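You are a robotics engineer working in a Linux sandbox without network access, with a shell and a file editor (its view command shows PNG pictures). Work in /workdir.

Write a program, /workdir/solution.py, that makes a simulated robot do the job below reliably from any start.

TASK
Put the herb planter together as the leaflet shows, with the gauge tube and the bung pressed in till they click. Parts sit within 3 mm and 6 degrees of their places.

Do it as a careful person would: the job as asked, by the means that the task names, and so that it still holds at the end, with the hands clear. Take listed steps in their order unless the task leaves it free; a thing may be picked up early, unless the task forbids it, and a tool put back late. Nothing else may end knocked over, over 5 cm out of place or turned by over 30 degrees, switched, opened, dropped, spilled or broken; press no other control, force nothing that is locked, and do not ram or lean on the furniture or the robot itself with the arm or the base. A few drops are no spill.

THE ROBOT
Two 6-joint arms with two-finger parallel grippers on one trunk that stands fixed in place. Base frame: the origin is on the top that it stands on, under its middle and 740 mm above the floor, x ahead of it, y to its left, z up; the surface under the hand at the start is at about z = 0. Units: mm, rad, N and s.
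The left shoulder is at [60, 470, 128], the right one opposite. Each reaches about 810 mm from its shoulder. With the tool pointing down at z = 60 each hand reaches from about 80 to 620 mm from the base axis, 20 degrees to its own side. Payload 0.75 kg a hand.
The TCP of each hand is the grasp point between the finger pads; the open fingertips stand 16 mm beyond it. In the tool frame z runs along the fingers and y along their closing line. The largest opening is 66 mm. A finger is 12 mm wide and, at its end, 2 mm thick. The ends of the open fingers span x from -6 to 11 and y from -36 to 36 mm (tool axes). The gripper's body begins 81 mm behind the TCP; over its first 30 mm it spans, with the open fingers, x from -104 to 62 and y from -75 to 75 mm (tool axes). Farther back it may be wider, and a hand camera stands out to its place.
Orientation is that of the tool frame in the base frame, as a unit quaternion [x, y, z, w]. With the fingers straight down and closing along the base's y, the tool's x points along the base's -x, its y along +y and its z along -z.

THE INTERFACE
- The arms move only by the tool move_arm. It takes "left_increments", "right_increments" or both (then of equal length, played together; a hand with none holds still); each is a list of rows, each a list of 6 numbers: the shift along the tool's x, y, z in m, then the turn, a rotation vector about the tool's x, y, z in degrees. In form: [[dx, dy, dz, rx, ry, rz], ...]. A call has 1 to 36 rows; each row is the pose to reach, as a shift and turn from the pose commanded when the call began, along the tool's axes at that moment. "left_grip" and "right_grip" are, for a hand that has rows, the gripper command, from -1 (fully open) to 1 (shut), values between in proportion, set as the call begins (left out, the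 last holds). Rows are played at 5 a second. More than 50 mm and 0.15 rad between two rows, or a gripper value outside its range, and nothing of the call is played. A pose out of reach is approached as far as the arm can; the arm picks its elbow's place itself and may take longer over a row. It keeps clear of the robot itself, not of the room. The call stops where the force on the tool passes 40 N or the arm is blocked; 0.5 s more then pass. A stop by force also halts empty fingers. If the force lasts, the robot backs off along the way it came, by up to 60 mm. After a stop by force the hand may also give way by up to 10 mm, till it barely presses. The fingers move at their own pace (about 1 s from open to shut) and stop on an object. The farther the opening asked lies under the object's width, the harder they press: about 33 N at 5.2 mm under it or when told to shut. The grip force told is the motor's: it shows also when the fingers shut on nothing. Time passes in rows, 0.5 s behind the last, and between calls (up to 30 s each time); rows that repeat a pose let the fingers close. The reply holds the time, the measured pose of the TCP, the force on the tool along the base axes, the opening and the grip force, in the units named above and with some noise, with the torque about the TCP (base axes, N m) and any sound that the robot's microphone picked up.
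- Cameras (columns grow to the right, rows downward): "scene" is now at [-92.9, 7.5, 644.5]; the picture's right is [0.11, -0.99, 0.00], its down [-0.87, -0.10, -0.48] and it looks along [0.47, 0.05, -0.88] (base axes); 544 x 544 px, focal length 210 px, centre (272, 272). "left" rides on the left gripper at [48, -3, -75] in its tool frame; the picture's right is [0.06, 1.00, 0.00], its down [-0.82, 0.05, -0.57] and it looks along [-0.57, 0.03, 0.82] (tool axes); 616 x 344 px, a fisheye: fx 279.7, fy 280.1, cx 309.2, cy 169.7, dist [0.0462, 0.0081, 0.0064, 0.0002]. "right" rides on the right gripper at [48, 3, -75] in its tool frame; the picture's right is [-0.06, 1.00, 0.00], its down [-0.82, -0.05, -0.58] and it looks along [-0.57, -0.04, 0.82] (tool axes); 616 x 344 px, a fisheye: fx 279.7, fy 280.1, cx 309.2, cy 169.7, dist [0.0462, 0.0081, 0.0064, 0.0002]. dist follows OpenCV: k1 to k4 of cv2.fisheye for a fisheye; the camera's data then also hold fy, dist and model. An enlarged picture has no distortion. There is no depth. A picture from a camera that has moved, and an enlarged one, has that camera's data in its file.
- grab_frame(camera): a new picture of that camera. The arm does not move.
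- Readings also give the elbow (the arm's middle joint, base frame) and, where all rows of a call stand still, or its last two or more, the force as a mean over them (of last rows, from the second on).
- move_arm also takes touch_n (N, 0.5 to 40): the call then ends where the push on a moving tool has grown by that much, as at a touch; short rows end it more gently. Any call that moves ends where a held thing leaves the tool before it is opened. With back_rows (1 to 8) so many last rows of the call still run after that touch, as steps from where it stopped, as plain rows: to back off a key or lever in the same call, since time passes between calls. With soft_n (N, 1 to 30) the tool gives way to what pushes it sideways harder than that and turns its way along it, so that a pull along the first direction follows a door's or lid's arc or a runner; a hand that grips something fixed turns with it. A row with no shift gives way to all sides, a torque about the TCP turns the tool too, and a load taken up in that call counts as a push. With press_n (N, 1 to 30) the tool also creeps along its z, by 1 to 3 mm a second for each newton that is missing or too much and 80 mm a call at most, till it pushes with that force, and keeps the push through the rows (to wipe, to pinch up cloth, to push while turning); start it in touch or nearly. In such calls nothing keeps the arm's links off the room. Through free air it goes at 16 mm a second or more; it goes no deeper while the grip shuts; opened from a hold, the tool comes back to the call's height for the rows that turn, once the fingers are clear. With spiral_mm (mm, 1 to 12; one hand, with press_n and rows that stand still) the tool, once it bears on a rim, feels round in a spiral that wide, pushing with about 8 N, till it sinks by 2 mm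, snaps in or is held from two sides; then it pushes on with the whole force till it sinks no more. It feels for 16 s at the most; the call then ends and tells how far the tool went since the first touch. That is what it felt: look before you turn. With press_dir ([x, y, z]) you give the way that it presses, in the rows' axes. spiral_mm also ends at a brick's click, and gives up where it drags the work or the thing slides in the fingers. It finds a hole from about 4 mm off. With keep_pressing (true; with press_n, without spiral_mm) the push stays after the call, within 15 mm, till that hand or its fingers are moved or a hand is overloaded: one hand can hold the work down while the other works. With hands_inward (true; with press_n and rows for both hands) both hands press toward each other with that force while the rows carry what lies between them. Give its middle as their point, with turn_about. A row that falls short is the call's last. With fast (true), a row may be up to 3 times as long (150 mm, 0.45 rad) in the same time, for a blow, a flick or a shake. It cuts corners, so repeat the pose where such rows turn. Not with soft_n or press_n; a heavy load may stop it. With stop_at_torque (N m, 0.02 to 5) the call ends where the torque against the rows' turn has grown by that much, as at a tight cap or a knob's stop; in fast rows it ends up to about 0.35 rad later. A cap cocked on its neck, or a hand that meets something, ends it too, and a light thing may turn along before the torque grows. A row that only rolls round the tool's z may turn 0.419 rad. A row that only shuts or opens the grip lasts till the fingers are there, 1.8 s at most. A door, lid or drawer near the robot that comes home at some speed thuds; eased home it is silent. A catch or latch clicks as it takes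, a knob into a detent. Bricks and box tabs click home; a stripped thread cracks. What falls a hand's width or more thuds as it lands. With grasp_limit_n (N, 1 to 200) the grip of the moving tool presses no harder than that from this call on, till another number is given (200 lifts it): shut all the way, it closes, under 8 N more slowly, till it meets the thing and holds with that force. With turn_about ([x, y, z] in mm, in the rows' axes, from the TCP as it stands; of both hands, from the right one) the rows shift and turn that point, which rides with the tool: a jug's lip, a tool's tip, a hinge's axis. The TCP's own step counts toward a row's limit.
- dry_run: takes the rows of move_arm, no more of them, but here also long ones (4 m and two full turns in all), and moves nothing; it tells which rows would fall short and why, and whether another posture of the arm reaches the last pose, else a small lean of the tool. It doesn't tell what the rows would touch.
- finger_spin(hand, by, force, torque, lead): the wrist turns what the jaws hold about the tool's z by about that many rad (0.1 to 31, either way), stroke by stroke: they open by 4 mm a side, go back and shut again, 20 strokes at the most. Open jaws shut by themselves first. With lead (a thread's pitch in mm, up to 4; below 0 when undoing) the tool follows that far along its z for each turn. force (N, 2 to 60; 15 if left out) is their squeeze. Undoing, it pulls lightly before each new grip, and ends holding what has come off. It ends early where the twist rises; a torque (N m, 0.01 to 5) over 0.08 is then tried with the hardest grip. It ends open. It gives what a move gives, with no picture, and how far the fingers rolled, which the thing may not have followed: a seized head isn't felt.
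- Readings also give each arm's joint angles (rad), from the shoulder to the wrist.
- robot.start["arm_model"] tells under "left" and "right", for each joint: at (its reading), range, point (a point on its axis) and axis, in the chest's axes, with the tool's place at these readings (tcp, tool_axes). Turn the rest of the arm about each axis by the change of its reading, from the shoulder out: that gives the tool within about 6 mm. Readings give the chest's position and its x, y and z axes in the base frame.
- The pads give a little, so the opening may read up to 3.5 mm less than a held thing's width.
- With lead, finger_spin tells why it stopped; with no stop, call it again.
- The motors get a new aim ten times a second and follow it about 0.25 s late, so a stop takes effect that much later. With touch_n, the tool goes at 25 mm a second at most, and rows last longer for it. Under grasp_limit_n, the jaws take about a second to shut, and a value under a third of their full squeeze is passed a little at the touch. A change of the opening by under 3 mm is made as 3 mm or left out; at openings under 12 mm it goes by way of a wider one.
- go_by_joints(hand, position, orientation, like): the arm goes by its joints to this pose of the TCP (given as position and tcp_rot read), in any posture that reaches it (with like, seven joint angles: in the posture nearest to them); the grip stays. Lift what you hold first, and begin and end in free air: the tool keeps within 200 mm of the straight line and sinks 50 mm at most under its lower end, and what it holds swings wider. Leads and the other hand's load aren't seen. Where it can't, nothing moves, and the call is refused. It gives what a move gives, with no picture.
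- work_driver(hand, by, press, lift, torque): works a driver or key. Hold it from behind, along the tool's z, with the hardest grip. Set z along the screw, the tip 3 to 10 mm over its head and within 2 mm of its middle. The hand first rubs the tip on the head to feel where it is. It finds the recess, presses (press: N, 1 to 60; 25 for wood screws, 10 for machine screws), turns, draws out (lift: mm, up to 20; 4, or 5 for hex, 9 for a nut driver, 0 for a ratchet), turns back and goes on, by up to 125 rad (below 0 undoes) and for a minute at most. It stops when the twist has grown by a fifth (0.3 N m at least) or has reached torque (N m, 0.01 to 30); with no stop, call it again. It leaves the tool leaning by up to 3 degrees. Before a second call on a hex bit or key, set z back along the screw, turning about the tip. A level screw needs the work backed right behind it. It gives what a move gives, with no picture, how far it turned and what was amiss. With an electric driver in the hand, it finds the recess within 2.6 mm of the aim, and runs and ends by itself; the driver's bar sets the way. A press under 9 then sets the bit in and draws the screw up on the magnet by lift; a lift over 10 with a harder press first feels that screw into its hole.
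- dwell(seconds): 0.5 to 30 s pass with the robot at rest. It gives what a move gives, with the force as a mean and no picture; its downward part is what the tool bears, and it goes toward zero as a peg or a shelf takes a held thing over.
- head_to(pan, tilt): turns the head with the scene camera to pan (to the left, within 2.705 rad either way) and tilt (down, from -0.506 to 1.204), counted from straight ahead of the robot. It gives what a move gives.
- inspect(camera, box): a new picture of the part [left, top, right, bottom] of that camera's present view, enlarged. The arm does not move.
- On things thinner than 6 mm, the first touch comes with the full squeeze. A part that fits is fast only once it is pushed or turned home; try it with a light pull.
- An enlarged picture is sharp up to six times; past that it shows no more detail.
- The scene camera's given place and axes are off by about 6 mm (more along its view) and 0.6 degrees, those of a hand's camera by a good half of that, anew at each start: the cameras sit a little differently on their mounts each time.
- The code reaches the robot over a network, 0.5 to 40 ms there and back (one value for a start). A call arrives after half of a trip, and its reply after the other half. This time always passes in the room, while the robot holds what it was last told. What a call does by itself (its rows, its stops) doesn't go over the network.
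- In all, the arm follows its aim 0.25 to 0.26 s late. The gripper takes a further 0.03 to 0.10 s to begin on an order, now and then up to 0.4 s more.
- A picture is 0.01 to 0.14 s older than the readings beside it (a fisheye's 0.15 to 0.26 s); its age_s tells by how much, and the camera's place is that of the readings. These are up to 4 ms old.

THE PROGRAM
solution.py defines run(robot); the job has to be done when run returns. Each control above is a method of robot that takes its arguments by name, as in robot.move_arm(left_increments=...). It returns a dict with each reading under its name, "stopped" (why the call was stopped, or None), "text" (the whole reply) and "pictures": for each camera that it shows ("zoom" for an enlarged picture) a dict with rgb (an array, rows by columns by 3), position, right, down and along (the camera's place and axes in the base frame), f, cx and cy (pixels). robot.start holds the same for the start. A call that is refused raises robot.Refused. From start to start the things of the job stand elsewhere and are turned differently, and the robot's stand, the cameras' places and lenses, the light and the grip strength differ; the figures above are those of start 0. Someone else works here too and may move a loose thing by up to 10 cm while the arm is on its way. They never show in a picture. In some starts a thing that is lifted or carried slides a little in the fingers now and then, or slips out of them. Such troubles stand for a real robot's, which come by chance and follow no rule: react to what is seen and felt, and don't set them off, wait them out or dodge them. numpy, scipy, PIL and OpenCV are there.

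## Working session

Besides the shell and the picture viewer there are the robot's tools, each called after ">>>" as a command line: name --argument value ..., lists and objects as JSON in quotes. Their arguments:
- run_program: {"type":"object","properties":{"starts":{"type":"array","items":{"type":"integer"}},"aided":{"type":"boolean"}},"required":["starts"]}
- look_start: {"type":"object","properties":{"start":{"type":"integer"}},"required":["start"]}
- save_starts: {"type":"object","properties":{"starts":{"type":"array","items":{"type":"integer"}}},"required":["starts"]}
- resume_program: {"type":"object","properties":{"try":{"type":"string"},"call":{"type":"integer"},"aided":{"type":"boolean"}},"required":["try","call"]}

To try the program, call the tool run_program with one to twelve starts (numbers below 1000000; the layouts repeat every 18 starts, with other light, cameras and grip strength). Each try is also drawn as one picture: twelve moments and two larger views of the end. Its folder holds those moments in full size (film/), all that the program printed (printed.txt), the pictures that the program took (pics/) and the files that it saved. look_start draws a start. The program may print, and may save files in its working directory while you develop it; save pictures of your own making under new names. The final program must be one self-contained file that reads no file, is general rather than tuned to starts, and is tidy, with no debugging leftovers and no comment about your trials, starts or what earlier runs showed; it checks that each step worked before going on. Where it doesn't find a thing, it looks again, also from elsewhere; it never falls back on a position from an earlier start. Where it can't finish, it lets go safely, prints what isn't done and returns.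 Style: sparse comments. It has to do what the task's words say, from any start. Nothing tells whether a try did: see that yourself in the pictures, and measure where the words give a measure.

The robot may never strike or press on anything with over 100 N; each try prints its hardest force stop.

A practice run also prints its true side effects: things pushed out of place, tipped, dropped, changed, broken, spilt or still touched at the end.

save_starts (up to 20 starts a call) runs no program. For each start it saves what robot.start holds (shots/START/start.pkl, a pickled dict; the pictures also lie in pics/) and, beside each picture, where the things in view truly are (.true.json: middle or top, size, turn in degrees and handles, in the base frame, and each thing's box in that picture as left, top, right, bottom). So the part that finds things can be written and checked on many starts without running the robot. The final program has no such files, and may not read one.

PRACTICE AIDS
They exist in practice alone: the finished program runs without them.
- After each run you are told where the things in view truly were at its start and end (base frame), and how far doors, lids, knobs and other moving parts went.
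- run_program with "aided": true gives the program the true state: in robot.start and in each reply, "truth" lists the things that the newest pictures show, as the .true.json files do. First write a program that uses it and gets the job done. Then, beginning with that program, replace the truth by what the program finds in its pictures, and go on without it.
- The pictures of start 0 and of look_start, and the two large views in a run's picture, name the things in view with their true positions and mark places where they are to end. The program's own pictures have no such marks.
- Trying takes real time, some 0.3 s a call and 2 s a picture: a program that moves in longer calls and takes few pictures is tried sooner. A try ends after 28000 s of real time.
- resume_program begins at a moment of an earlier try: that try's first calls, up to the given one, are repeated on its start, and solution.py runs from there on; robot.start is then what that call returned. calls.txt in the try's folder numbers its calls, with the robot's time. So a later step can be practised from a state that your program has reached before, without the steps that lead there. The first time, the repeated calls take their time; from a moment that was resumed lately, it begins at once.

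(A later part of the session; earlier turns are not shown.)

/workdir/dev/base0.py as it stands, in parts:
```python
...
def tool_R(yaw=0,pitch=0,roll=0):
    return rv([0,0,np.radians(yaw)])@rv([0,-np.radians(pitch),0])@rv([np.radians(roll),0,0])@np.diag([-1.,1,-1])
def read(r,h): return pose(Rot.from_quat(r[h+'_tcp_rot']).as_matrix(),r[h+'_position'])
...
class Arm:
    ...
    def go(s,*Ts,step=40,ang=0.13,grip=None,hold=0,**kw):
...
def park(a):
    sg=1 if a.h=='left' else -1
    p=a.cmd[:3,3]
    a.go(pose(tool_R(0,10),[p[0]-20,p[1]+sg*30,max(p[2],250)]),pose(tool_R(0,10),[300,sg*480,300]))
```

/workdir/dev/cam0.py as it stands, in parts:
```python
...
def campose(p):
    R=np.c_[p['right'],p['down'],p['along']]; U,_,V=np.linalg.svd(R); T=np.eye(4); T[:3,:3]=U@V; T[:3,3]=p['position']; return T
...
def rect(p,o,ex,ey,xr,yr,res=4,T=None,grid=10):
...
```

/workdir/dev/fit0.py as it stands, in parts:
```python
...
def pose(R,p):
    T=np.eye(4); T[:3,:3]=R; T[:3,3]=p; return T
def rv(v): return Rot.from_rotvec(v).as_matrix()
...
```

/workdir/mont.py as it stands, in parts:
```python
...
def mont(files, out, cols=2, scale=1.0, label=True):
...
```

View /workdir/tmp/a.png

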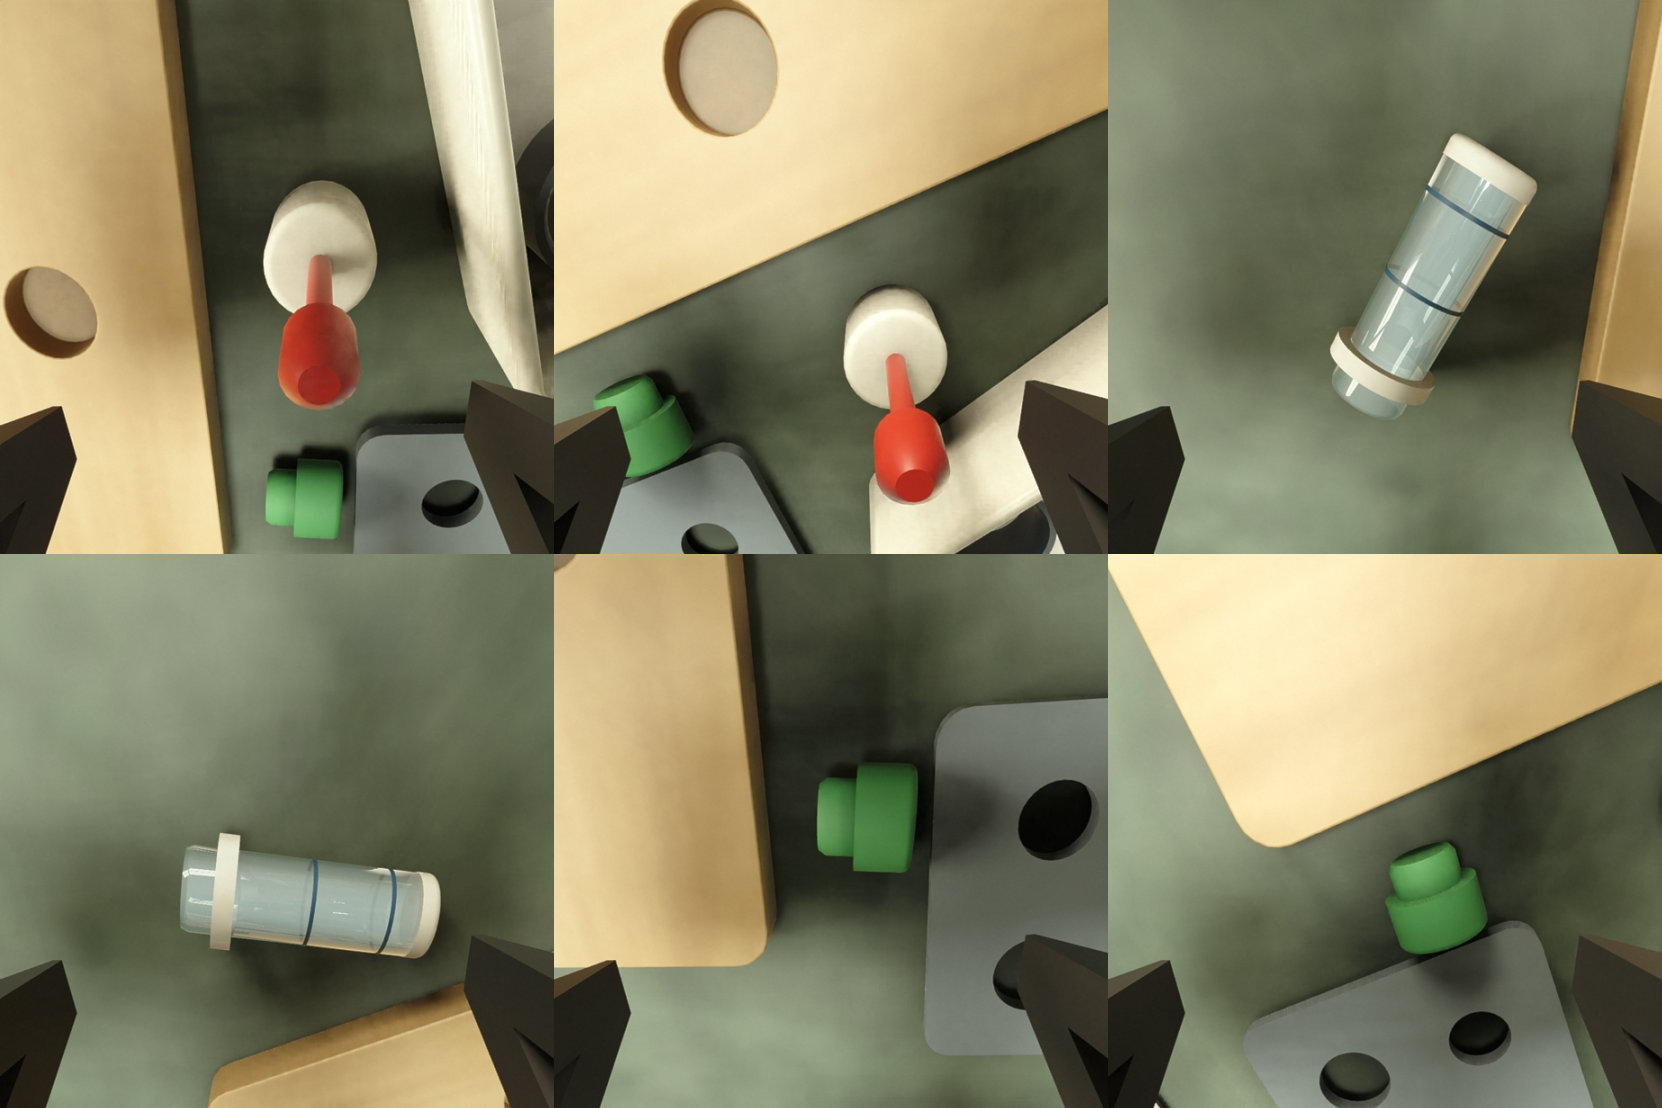

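View /workdir/tmp/b.png

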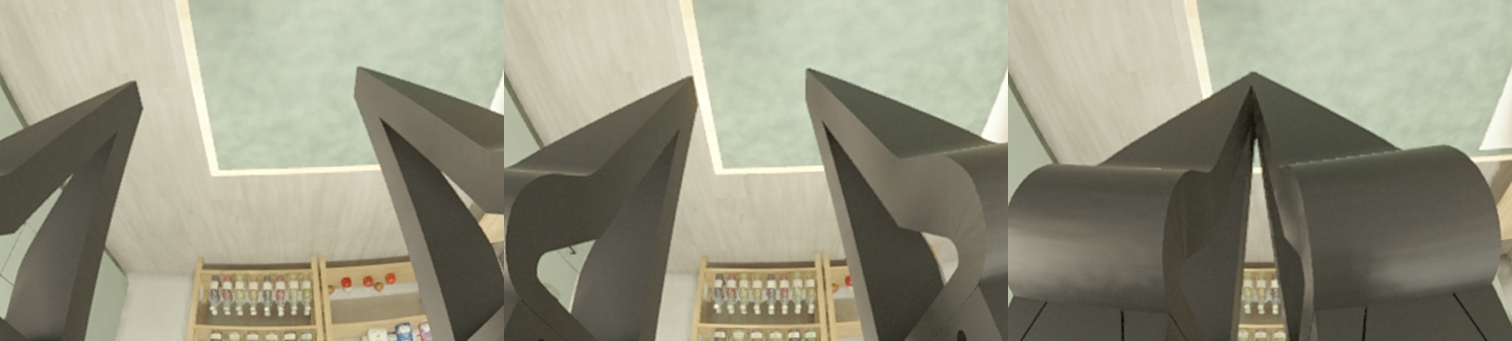

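```bash
cd /workdir; cat > dev/kin0.py <<'EOF'
UPPER, FORE, HAND, KINK = 305.9, 300.0, 199.7, 0.1958
def rz(a): return rv([0,0,a])
def ry(a): return rv([0,a,0])
def fk(q,sg):
    R=rz(q[0]); p=np.array([60,470.*sg,128])+UPPER*(R@ry(q[1]+KINK))[:,2]
    R=R@ry(q[1]+q[2]); p=p+FORE*R[:,2]; R=R@rz(q[3])@ry(q[4])@rz(q[5])
    return pose(R,p+HAND*R[:,2])
def ik(T,sg):
    w=T[:3,3]-HAND*T[:3,2]-[60,470.*sg,128]; r=np.hypot(w[0],w[1]); d=np.linalg.norm(w)
    a=np.arctan2(w[1],w[0]); u=np.arctan2(r,w[2])-np.arccos((UPPER**2+d*d-FORE**2)/(2*UPPER*d))
    f=np.arctan2(r-UPPER*np.sin(u),w[2]-UPPER*np.cos(u)); M=(rz(a)@ry(f)).T@T[:3,:3]
    return np.array([a,u-KINK,f-u+KINK,np.arctan2(M[1,2],M[0,2]),np.arccos(M[2,2]),np.arctan2(M[2,1],-M[2,0])])
EOF
cat > tmp/x5.py <<'EOF'
import sys; sys.path[:0]=['dev','.']
from fit0 import *
exec(open('dev/kin0.py').read())
np.set_printoptions(linewidth=200,suppress=True,precision=1)
V=pickle.load(open('tmp/V2.pkl','rb'))
for h,sg in(('left',1),('right',-1)):
    prev=None
    for v in V:
        if v['h']!=h: continue
        T=pose(Rot.from_quat(v['mv'][h+'_tcp_rot']).as_matrix(),v['mv'][h+'_position'])
        q=ik(T,sg); qr=np.array(v['mv'][h+'_joint angles'])[[0,1,3,4,5,6]]*[-sg,1,1,-sg,1,-sg]; qc=ik(v['cmd'],sg)
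        if prev is not None: print((q-qr)*1000,'err',(qc-q)*1000,'moved',np.round((qc-prev)*1000))
        prev=qc
    print()
EOF
python3 tmp/x5.py
```

```text
[ 1.  -0.2  1.3 -2.8 -1.7 -1.6] err [ 0.5 -9.8  3.1 -2.1 -2.7  3.5] moved [ 273. -156.  235. -426.  178. 1362.]
[ 1.1  1.  -0.  -0.6 -0.8  1. ] err [ 0.4  7.6 -6.7 -1.9  2.5 -0.1] moved [ -326.    28.   118.   627.  -357. -2054.]
[-0.3 -0.8  0.2 -1.2 -1.9 -1.2] err [ 2.3  5.2 -5.4 -4.7  1.9  8.3] moved [ 196.  -19. -146. -564.  162. 1668.]
[ 0.1 -1.7  2.2  1.6 -3.5 -1.5] err [-3.1  9.1  3.1  1.4  4.5 -4.6] moved [ -169.   -83.   329.   361.  -212. -1815.]
[ 0.3  0.3 -1.3 -1.7 -0.3 -1.3] err [  0.6 -17.1   7.8  -1.9  -4.8   4.5] moved [ -26.  -90.  135.  105. -118. 1439.]
[-0.2  0.4 -1.2  1.6  0.6 -0.2] err [ 3.8  1.9 -1.2 -5.3 -0.5 -3.4] moved [  -2.  431. -735.  -12.  539. -770.]
[-0.1 -1.1  2.6 -0.7 -3.4 -1.1] err [  2.1 -15.1   0.9  -3.9  -0.4   3.3] moved [  71.  -51.   23. -165.  162. 1169.]
[-0.3  1.   0.4 -1.9 -1.6  0.6] err [  0.3 -15.4   2.2  -1.   -1.9  -2.2] moved [  88. -245.  364. -115. -316.  -62.]
[-0.1 -0.6  1.3 -0.6 -1.9 -1.2] err [  1.3 -18.9  11.4  -1.6 -10.4   3.4] moved [ -64.  -17.  141.  193. -177.  226.]
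[ 0.2 -0.5  2.8 -2.1 -2.5  0.5] err [  4.6 -18.8   7.4  -6.4  -8.1   3.1] moved [ 126.  -14. -112. -383.  -92. -942.]
[-0.3 -0.6  1.4  0.3 -2.3 -1.1] err [-3.5  4.5 -2.3 -4.6 -2.   1. ] moved [ -35.  125. -179.   16.  165. -934.]
[ 0.7  0.9 -2.3 -0.5  1.9  2.2] err [  0.  -20.1   7.4  -3.5  -5.7   5.5] moved [-273.  -18.  108.  574.   13. 1676.]
[-1.1 -2.5  1.6  1.6 -3.  -1.8] err [  4.5 -15.5   1.9  -7.4  -3.6   2.7] moved [  91. -135.   99. -182. -240. -904.]

[-1.5  0.2 -0.7  1.7 -0.3 -1.9] err [ 1.7  8.2 13.9  1.4 -9.6  2.9] moved [-277.   32.  148.  362. -346. -245.]
[-0.8  0.  -1.3  1.2 -0.  -0.7] err [  1.2  15.1 -15.    0.2   7.2  -2.2] moved [ 193.  129. -278. -247.  523. -282.]
[-1.4 -1.6  0.7  0.8 -1.7 -1.1] err [  1.8 -13.4   2.6   0.4  -4.2   1. ] moved [  46.  -42.   20.  -31. -114. 1193.]
[ 0.  -1.1  1.7  0.1 -1.6 -0.3] err [  0.2  13.1 -13.6   5.8   7.6  -2.3] moved [-262.  131. -195.  359.  134. -904.]
[-0.7 -0.9  1.3  0.3 -2.7  0.5] err [  5.4 -15.2   9.5  -6.3  -6.6   8.9] moved [ 223. -129.  266. -382. -367.   87.]
[ 0.6  0.7 -1.6 -1.  -1.1  1.7] err [ -2.2 -11.5   6.3   3.5  -2.5   0.2] moved [-201. -121.  181.  522. -171.   66.]
[-1.  -0.9  2.   0.9 -2.7  0.3] err [ 2.1  9.2 -9.1 -2.7  4.  -6.8] moved [ 167.  311. -557. -398.  464.   53.]
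[ 1.5  0.8  0.6 -3.9 -0.9  3.2] err [ -2.6 -12.    5.2   0.4  -2.8   2.7] moved [ -83. -446.  781.  136. -666.  964.]
[-1.6 -1.2  3.4  0.9 -3.3  1.5] err [  1.9  15.9 -21.8  -1.3  12.8  -5.8] moved [  42.  564. -830.  -22.  741. -461.]
[ 0.2 -0.3  0.2  1.1  0.2 -0.7] err [  4.2 -19.1  -8.2  -3.5   4.3  -4. ] moved [ 101.  -78.   -4. -206.   68.  -83.]
[ 0.8 -1.1  0.5 -1.2  0.3  4.2] err [-0.1 -9.2 -1.6  2.5 -1.8 -1.6] moved [   8. -441.  571.    9. -528.  532.]
[-0.5  0.7  0.4  1.4 -0.6 -1.8] err [-3.2 -8.1 -3.8  4.3  2.  -1.5] moved [-129.  -17.    5.  208.  -67. -690.]
[-1.5  1.5 -1.6  1.  -0.  -2.3] err [ 3.4  8.3 -5.  -2.9  1.5 -5.2] moved [   18.   298.  -373.   -28.   459. -1037.]
```

```bash
cd /workdir; cat > dev/t3.py <<'EOF'
def run(robot):
    np.set_printoptions(linewidth=200,suppress=True,precision=1)
    L,R=Arm(robot,'left'),Arm(robot,'right')
    park(R)
    log=[]
    def show(tag):
        log.append(f"{tag:10s} cmd {R.cmd[:3,3]} at {R.T[:3,3]} qerr {(ik(R.cmd,-1)-ik(R.T,-1))*1000} F {R.r['right_contact_force']} t {R.r['clock']} {R.r['stopped']}")
    P=pose(tool_R(60,0),[120,-130,100])
    def sh(d): Q=R.cmd.copy(); Q[:3,3]+=d; return Q
    R.go(pose(tool_R(60,0),[120,-130,200])); R.go(P,step=10); show('down')
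    R.go(R.cmd,hold=5); show('hold')
    for d in ([1,0,0],[-1,0,0],[0,1,0],[0,-1,0],[0,0,1],[0,0,-1]):
        for k in range(5): R.go(sh(np.array(d)*(1.5 if d[2] else 1))); show(str(d))
    for k in range(3): R.go(sh([0,0,-10]),step=3); show('slow')
    R.go(R.cmd,grip=1,hold=5); show('shut')
    R.go(sh([0,0,-75]),step=5,touch_n=4); show('touch'); log.append(R.r['text'])
    R.go(R.cmd,hold=2); show('hold')
    R.go(sh([0,0,10]),step=3); show('up')
    R.go(sh([0,0,20]),step=3); show('up')
    R.go(sh([0,0,-22]),step=3); show('dn')
    for k in range(10): R.go(sh([0,0,-3]),step=1); show('dn')
    R.go(sh([0,0,30]),step=3); show('up')
    R.go(R.cmd,hold=15,press_n=30); show('press'); log.append(R.r['text'])
    R.cmd=R.T
    R.go(R.cmd,hold=2); show('hold')
    R.go(sh([0,0,40]),step=3); show('up')
    open('log.txt','w').write('\n'.join(log))
EOF
cat dev/base0.py dev/kin0.py dev/t3.py > solution.py
```

```text
(no output)
```

>>> run_program --starts '[12]'

```text
start 12: the program ran to its end; ended at 68 s after 57 calls; force stops 2, the hardest at 50 N; side effects: none; picture: runs/008_start12/film.png
truly, at the start (base frame, mm): planter tank middle [277.0, 19.0, 30.0], turned -90.0 degrees; planter deck middle [391.0, 22.0, 7.0], turned -91.0 degrees; basil seedling middle [268.0, 382.0, 27.0], turned -179.0 degrees; chive seedling middle [405.0, 211.0, 62.0], turned 26.0 degrees; cress seedling middle [165.0, 172.0, 27.0], turned -61.0 degrees; level float middle [403.0, -100.0, 17.0], turned -3.0 degrees; gauge tube middle [274.0, -131.0, 13.0], turned 85.0 degrees; filler bung middle [268.0, -196.0, 21.0], turned -90.0 degrees; seedling board middle [335.0, 240.0, 9.0], turned -90.0 degrees; gauge board middle [338.0, -196.0, 9.0],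 turned -90.0 degrees; planter leaflet middle [604.0, 49.0, 133.0], turned -94.0 degrees
truly, at the end (base frame, mm): planter tank middle [277.0, 19.0, 30.0], turned -90.0 degrees; planter deck middle [391.0, 22.0, 7.0], turned -91.0 degrees; basil seedling middle [268.0, 382.0, 27.0], turned -179.0 degrees; chive seedling middle [405.0, 211.0, 62.0], turned 26.0 degrees; cress seedling middle [165.0, 172.0, 27.0], turned -61.0 degrees; level float middle [403.0, -100.0, 17.0], turned -3.0 degrees; gauge tube middle [274.0, -131.0, 13.0], turned 85.0 degrees; filler bung middle [268.0, -196.0, 21.0], turned -90.0 degrees; gauge board middle [338.0, -196.0, 9.0], turned -90.0 degrees; seedling board middle [335.0, 240.0, 9.0], turned -90.0 degrees; planter leaflet middle [604.0, 49.0, 133.0], turned -94.0 degrees
["stopped in row 14 (right hand): the force on the tool changed by as much as was asked; the commanded pose now lies on the row's line, as far along as the tool got"]
['stops so far: 1, the hardest at 45 N', 'stopped in row 3 (right hand): the force on the tool passed its limit at 45 N (the readings are from after the stop); the commanded pose is now the measured one']
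['stops so far: 1, the hardest at 45 N']
['stops so far: 1, the hardest at 45 N']
['stops so far: 1, the hardest at 45 N']
['stops so far: 2, the hardest at 50 N', 'stopped in row 9 (right hand): the force on the tool passed its limit at 50 N (the readings are from after the stop); the commanded pose is now the measured one']
['stops so far: 2, the hardest at 50 N']
['stops so far: 2, the hardest at 50 N']
```

```bash
cd /workdir; grep -v '^left_\|^right_\|^chest\|^head\|^clock\|allow a' runs/*start12/log.txt | sed 's/  */ /g'
```

```text
down cmd [ 120. -130. 100.] at [ 120.2 -130. 106.5] qerr [-2.5 16.2 3.3 5.9 -7.2 -3.2] F [0.5, 1.3, 3.4] t 8.5 None
hold cmd [ 120. -130. 100.] at [ 120.1 -130.1 105.3] qerr [-3.7 15.7 -0.5 7.6 -1.7 -5. ] F [-0.9, -0.3, 2.8] t 10.2 None
[1, 0, 0] cmd [ 121. -130. 100.] at [ 120.7 -130.1 104.2] qerr [-3.7 12. 0.3 5.6 -2.7 -4.3] F [0.0, -0.7, 2.7] t 10.9 None
[1, 0, 0] cmd [ 122. -130. 100.] at [ 121.1 -130.2 104.1] qerr [-5.4 12.5 -0.7 5.6 -2.2 -7.7] F [-1.0, -1.0, 2.4] t 11.6 None
[1, 0, 0] cmd [ 123. -130. 100.] at [ 123.3 -130.4 103.8] qerr [-1.8 12. -1.3 5.5 -1.2 -4.1] F [-0.3, -1.5, 1.5] t 12.3 None
[1, 0, 0] cmd [ 124. -130. 100.] at [ 123.5 -130.4 102.6] qerr [-4.7 8.2 -0.9 6.7 -2.2 -7.5] F [-0.7, -4.4, 0.3] t 13.1 None
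[1, 0, 0] cmd [ 125. -130. 100.] at [ 124.3 -130.8 102.5] qerr [-5.1 9.4 -2.7 6.7 -1.5 -6.1] F [-0.7, -2.3, -0.2] t 13.8 None
[-1, 0, 0] cmd [ 124. -130. 100.] at [ 124.6 -130.4 102.5] qerr [-0.8 8.4 -1.4 5.2 -0.2 -1.2] F [0.0, 1.4, 1.9] t 14.5 None
[-1, 0, 0] cmd [ 123. -130. 100.] at [ 124.6 -130.4 102.4] qerr [ 1.1 8.5 -1.9 6.9 1.5 -1.7] F [0.9, 0.2, 0.3] t 15.2 None
[-1, 0, 0] cmd [ 122. -130. 100.] at [ 123.4 -130.2 102.3] qerr [ 0.4 7.8 -1.5 7. 1.7 -2.4] F [0.2, -0.8, 0.3] t 15.9 None
[-1, 0, 0] cmd [ 121. -130. 100.] at [ 123.4 -130.2 102.3] qerr [ 3.3 7.3 -0.8 7. 1.5 0.4] F [-0.1, 1.1, 0.8] t 16.6 None
[-1, 0, 0] cmd [ 120. -130. 100.] at [ 121.1 -129.9 102.3] qerr [-0.6 7.1 -0.6 7. 1.4 -3.5] F [0.5, 0.3, 0.4] t 17.3 None
[0, 1, 0] cmd [ 120. -129. 100.] at [ 120.6 -129.8 102.3] qerr [-1.6 10. -4.3 7. 2.2 -4.5] F [-0.1, -1.7, 2.7] t 18.1 None
[0, 1, 0] cmd [ 120. -128. 100.] at [ 120.6 -129.8 102.2] qerr [-1.1 12.9 -8.3 7. 3.3 -4. ] F [-1.2, -2.8, -0.5] t 18.8 None
[0, 1, 0] cmd [ 120. -127. 100.] at [ 120.6 -129.1 101. ] qerr [ 0.1 9.6 -8.6 5.1 2.8 -2. ] F [-1.4, -6.4, -1.0] t 19.5 None
[0, 1, 0] cmd [ 120. -126. 100.] at [ 120.6 -128.4 100.8] qerr [ -1.4 10.1 -10. 8.2 3.4 -4.8] F [0.1, -7.2, -0.5] t 20.2 None
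[0, 1, 0] cmd [ 120. -125. 100.] at [ 120.6 -128.2 100.9] qerr [ -1. 12.6 -12.8 8.2 3.8 -4.4] F [-0.5, -6.4, -1.2] t 20.9 None
[0, -1, 0] cmd [ 120. -126. 100.] at [ 120.6 -128.1 101. ] qerr [ 0.1 9.6 -8.6 5.1 2.8 -2. ] F [-0.8, -6.0, -1.1] t 21.6 None
[0, -1, 0] cmd [ 120. -127. 100.] at [ 120.6 -128. 101. ] qerr [-1.3 7.1 -5.4 6.8 3.4 -4.1] F [-0.3, -5.3, -1.7] t 22.4 None
[0, -1, 0] cmd [ 120. -128. 100.] at [ 120.6 -127.9 101.1] qerr [-1.9 4. -1.1 6.8 2.2 -4.7] F [0.6, -2.2, -1.0] t 23.1 None
[0, -1, 0] cmd [ 120. -129. 100.] at [ 120.7 -127.9 101.1] qerr [-2.1 1. 2.8 6.8 1.4 -4.9] F [0.1, 3.6, 0.3] t 23.8 None
[0, -1, 0] cmd [ 120. -130. 100.] at [ 120.6 -128.1 100.9] qerr [-3.5 -2.6 6.5 8.2 -0.4 -6.9] F [2.5, 6.3, -0.7] t 24.5 None
[0, 0, 1] cmd [ 120. -130. 101.5] at [ 120.6 -128.4 100.9] qerr [-3.4 -3.7 2.5 8.2 4.8 -6.8] F [1.6, 5.5, -1.2] t 25.2 None
[0, 0, 1] cmd [ 120. -130. 103.] at [ 120.6 -130.1 100.9] qerr [-2.2 -4.1 -2.5 7.6 4.6 -5.4] F [0.3, 6.0, -2.9] t 25.9 None
[0, 0, 1] cmd [ 120. -130. 104.5] at [ 120.2 -130.7 101.2] qerr [-2.8 -7.2 -3. 7. 2.5 -5.6] F [1.0, 1.9, -3.5] t 26.6 None
[0, 0, 1] cmd [ 120. -130. 106.] at [ 120.2 -131.1 101.3] qerr [-3.3 -8.8 -6.1 8.4 5.7 -6.7] F [0.6, 2.1, -4.0] t 27.4 None
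[0, 0, 1] cmd [ 120. -130. 107.5] at [ 120.1 -132.3 102.7] qerr [-2. -7.7 -7.9 6.4 2.3 -4.6] F [0.3, -0.5, -4.9] t 28.1 None
[0, 0, -1] cmd [ 120. -130. 106.] at [ 120. -132.2 102.9] qerr [-3.2 -4.9 -5.2 8.1 -1.9 -6.5] F [0.9, 3.3, -2.0] t 28.8 None
[0, 0, -1] cmd [ 120. -130. 104.5] at [ 120.3 -131.3 102.9] qerr [-2.2 -3.1 -2. 7. -2.6 -5. ] F [2.5, 4.1, -0.3] t 29.5 None
[0, 0, -1] cmd [ 120. -130. 103.] at [ 119.7 -130.3 102.9] qerr [-4.7 -0.3 0. 7.6 -1.8 -7.8] F [1.8, 5.8, 0.5] t 30.2 None
[0, 0, -1] cmd [ 120. -130. 101.5] at [ 119.8 -129.8 102.8] qerr [-4.1 2.7 1.4 6.5 -1.7 -6.7] F [0.7, 4.6, 0.9] t 30.9 None
[0, 0, -1] cmd [ 120. -130. 100.] at [ 120.3 -128.6 103. ] qerr [-2.6 3.8 6.1 5.3 -3.3 -3.1] F [0.3, 2.8, 2.2] t 31.6 None
slow cmd [ 120. -130. 90.] at [ 120.3 -127.9 95.6] qerr [-3.3 9.2 8.9 6. -5.8 -4.1] F [0.3, 0.8, 3.5] t 33.0 None
slow cmd [ 120. -130. 80.] at [ 120.2 -128.4 85.7] qerr [-3.3 11.4 6.6 6.1 -5.7 -4.4] F [0.1, 0.4, 2.8] t 34.3 None
slow cmd [ 120. -130. 70.] at [ 120.1 -127.5 75.4] qerr [-4.1 9. 8.8 6.2 -5.5 -5.4] F [0.7, 0.9, 3.9] t 35.6 None
shut cmd [ 120. -130. 70.] at [ 120.2 -127.7 73.9] qerr [-3.7 7. 5.7 6.2 -0.4 -5. ] F [1.0, 0.9, 2.7] t 38.1 None
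touch cmd [ 120.9 -126.6 18.1] at [ 120.9 -126.6 18.1] qerr [0. 0. 0. 0. 0. 0.] F [0.3, 1.4, -0.3] t 41.3 stopped in row 14 (right hand): the force on the tool changed by as much as was asked; the commanded pose now lies on the row's line, as far along as the tool got
stopped in row 14 (right hand): the force on the tool changed by as much as was asked; the commanded pose now lies on the row's line, as far along as the tool got
hold cmd [ 120.9 -126.6 18.1] at [ 121. -126.7 18.1] qerr [ 0.3 0.2 -0.3 0. 0.1 -2.4] F [1.4, 5.4, -0.5] t 42.5 None
up cmd [ 120.9 -126.6 28.1] at [ 119.7 -132.4 20.9] qerr [ 0.9 -14.7 -9. -3.3 -4.4 3. ] F [-0.5, -0.9, -5.1] t 43.8 None
up cmd [ 120.9 -126.6 48.1] at [ 120. -132.1 40.5] qerr [ 1.6 -15. -9.8 -3.1 -3.4 5.1] F [-0.1, -0.1, -4.9] t 45.7 None
dn cmd [ 120.9 -126.6 26.1] at [ 121.5 -126.8 30.1] qerr [ 3.4 8.9 4. -3.8 -12.6 5.9] F [0.0, 1.0, 2.8] t 47.8 None
dn cmd [ 120.9 -126.6 23.1] at [ 121.5 -126.1 26.9] qerr [ 3.1 6.7 6.3 -3.8 -12.8 5.6] F [0.8, 0.5, 3.0] t 48.9 None
dn cmd [ 120.9 -126.6 20.1] at [ 121.3 -127. 23.2] qerr [ 2.2 7. 3. -2.1 -11.3 3.7] F [0.5, 0.8, 3.8] t 50.0 None
dn cmd [ 120.9 -126.6 17.1] at [ 121.9 -127.2 20.2] qerr [ 4. 7.3 2.6 -2.2 -11.1 5.5] F [-0.1, 0.3, 3.5] t 51.1 None
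dn cmd [ 120.9 -126.6 14.1] at [ 122.1 -126.4 18.2] qerr [ 4.9 8.2 5.5 -4. -13.5 7.6] F [0.9, 0.6, 8.6] t 52.3 None
dn cmd [ 120.9 -126.6 11.1] at [ 122. -126.5 18.2] qerr [ 3.7 17.4 4.7 -1.6 -17.7 4.9] F [-1.0, -1.4, 17.5] t 53.4 None
dn cmd [ 120.9 -126.6 8.1] at [ 122. -126.5 18.2] qerr [ 4.4 25.1 6.3 -3.4 -25.5 6.9] F [-0.8, -4.8, 24.8] t 54.5 None
dn cmd [ 120.9 -126.6 5.1] at [ 122. -126.5 18.2] qerr [ 4.4 32. 9. -3.5 -35.1 7. ] F [-1.8, -10.1, 31.8] t 55.6 None
dn cmd [ 122.6 -126.8 18.3] at [ 122.6 -126.8 18.3] qerr [0. 0. 0. 0. 0. 0.] F [-0.2, 1.7, 2.3] t 56.7 stopped in row 3 (right hand): the force on the tool passed its limit at 45 N (the readings are from after the stop); the commanded pose is now the measured one
dn cmd [ 122.6 -126.8 15.3] at [ 122.5 -126.7 18.2] qerr [-0.3 6.3 3.3 -0. -9.5 -0.3] F [-0.3, -0.6, 10.4] t 57.8 None
dn cmd [ 122.6 -126.8 12.3] at [ 122.5 -126.8 18.2] qerr [ -0.4 14.8 3.6 0.2 -15.5 -0.5] F [-0.9, -6.3, 20.5] t 58.9 None
up cmd [ 122.6 -126.8 42.3] at [ 122. -130. 35.1] qerr [ -0.9 -14.9 -8.3 1.8 6.1 -3.8] F [0.1, -1.3, -6.1] t 61.4 None
press cmd [ 122.8 -122.5 18.3] at [ 122.8 -122.5 18.3] qerr [0. 0. 0. 0. 0. 0.] F [0.6, 1.2, 2.6] t 63.6 stopped in row 9 (right hand): the force on the tool passed its limit at 50 N (the readings are from after the stop); the commanded pose is now the measured one
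stops so far: 2, the hardest at 50 N
stopped in row 9 (right hand): the force on the tool passed its limit at 50 N (the readings are from after the stop); the commanded pose is now the measured one
hold cmd [ 122.8 -122.5 18.3] at [ 122.8 -122.5 18.3] qerr [0. 0. 0. 0. 0. 0.] F [0.0, 1.6, 1.9] t 64.7 None
up cmd [ 122.8 -122.5 58.3] at [ 122.8 -125.6 51.9] qerr [ 0.8 -12.7 -7.5 1.6 3.1 -0.2] F [-0.6, -0.6, -4.8] t 68.0 None
```

```bash
cd /workdir; cat > tmp/x4.py <<'EOF'
import sys; sys.path[:0]=['dev','.']
from fit0 import *; from mont import mont
import json
def load(f):
    p=json.load(open(f+'.json')); p['rgb']=cv2.imread(f+'.png')[...,::-1].copy(); return p
def ray(p,u,v,z):
    d=campose(p)[:3,:3]@[(u-p['cx'])/p['f'],(v-p['cy'])/p['f'],1]; o=np.array(p['position']); return o+d*(z-o[2])/d[2]
def side(p,a,b,za,zb,xr,yr,res):
    A=ray(p,*a,za);B=ray(p,*b,zb); ex=(B-A)/np.linalg.norm(B-A); ey=np.cross(ex,(A+B)/2-p['position']); ey/=np.linalg.norm(ey)
    return rect(p,A,ex,ey,xr,yr,res=res,grid=5)
d=pickle.load(open('runs/007_start1/data.pkl','rb'))
Z=[e[3]['pictures']['zoom'] for e in d if len(e)==4]
ims=[side(Z[3],(182/.9,335/.9),(432/.9,362/.9),14.2,12,(-5,72),(-20,20),10),side(Z[4],(265/.9,263/.9),(361/.9,266/.9),12.5,12.5,(-5,30),(-20,20),10)]
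p=load('runs/005_start3/pics/006_zoom'); ims.append(side(p,(307/.9,227/.9),(424/.9,225/.9),12.5,12.5,(-8,95),(-20,20),8))
p=load('runs/005_start2/pics/007_zoom'); ims.append(side(p,(180/.9,256/.9),(118/.9,258/.9),17,28,(-8,95),(-32,32),7))
mont(ims,'tmp/a.png',2)
EOF
python3 tmp/x4.py
```

```text
(no output)
```

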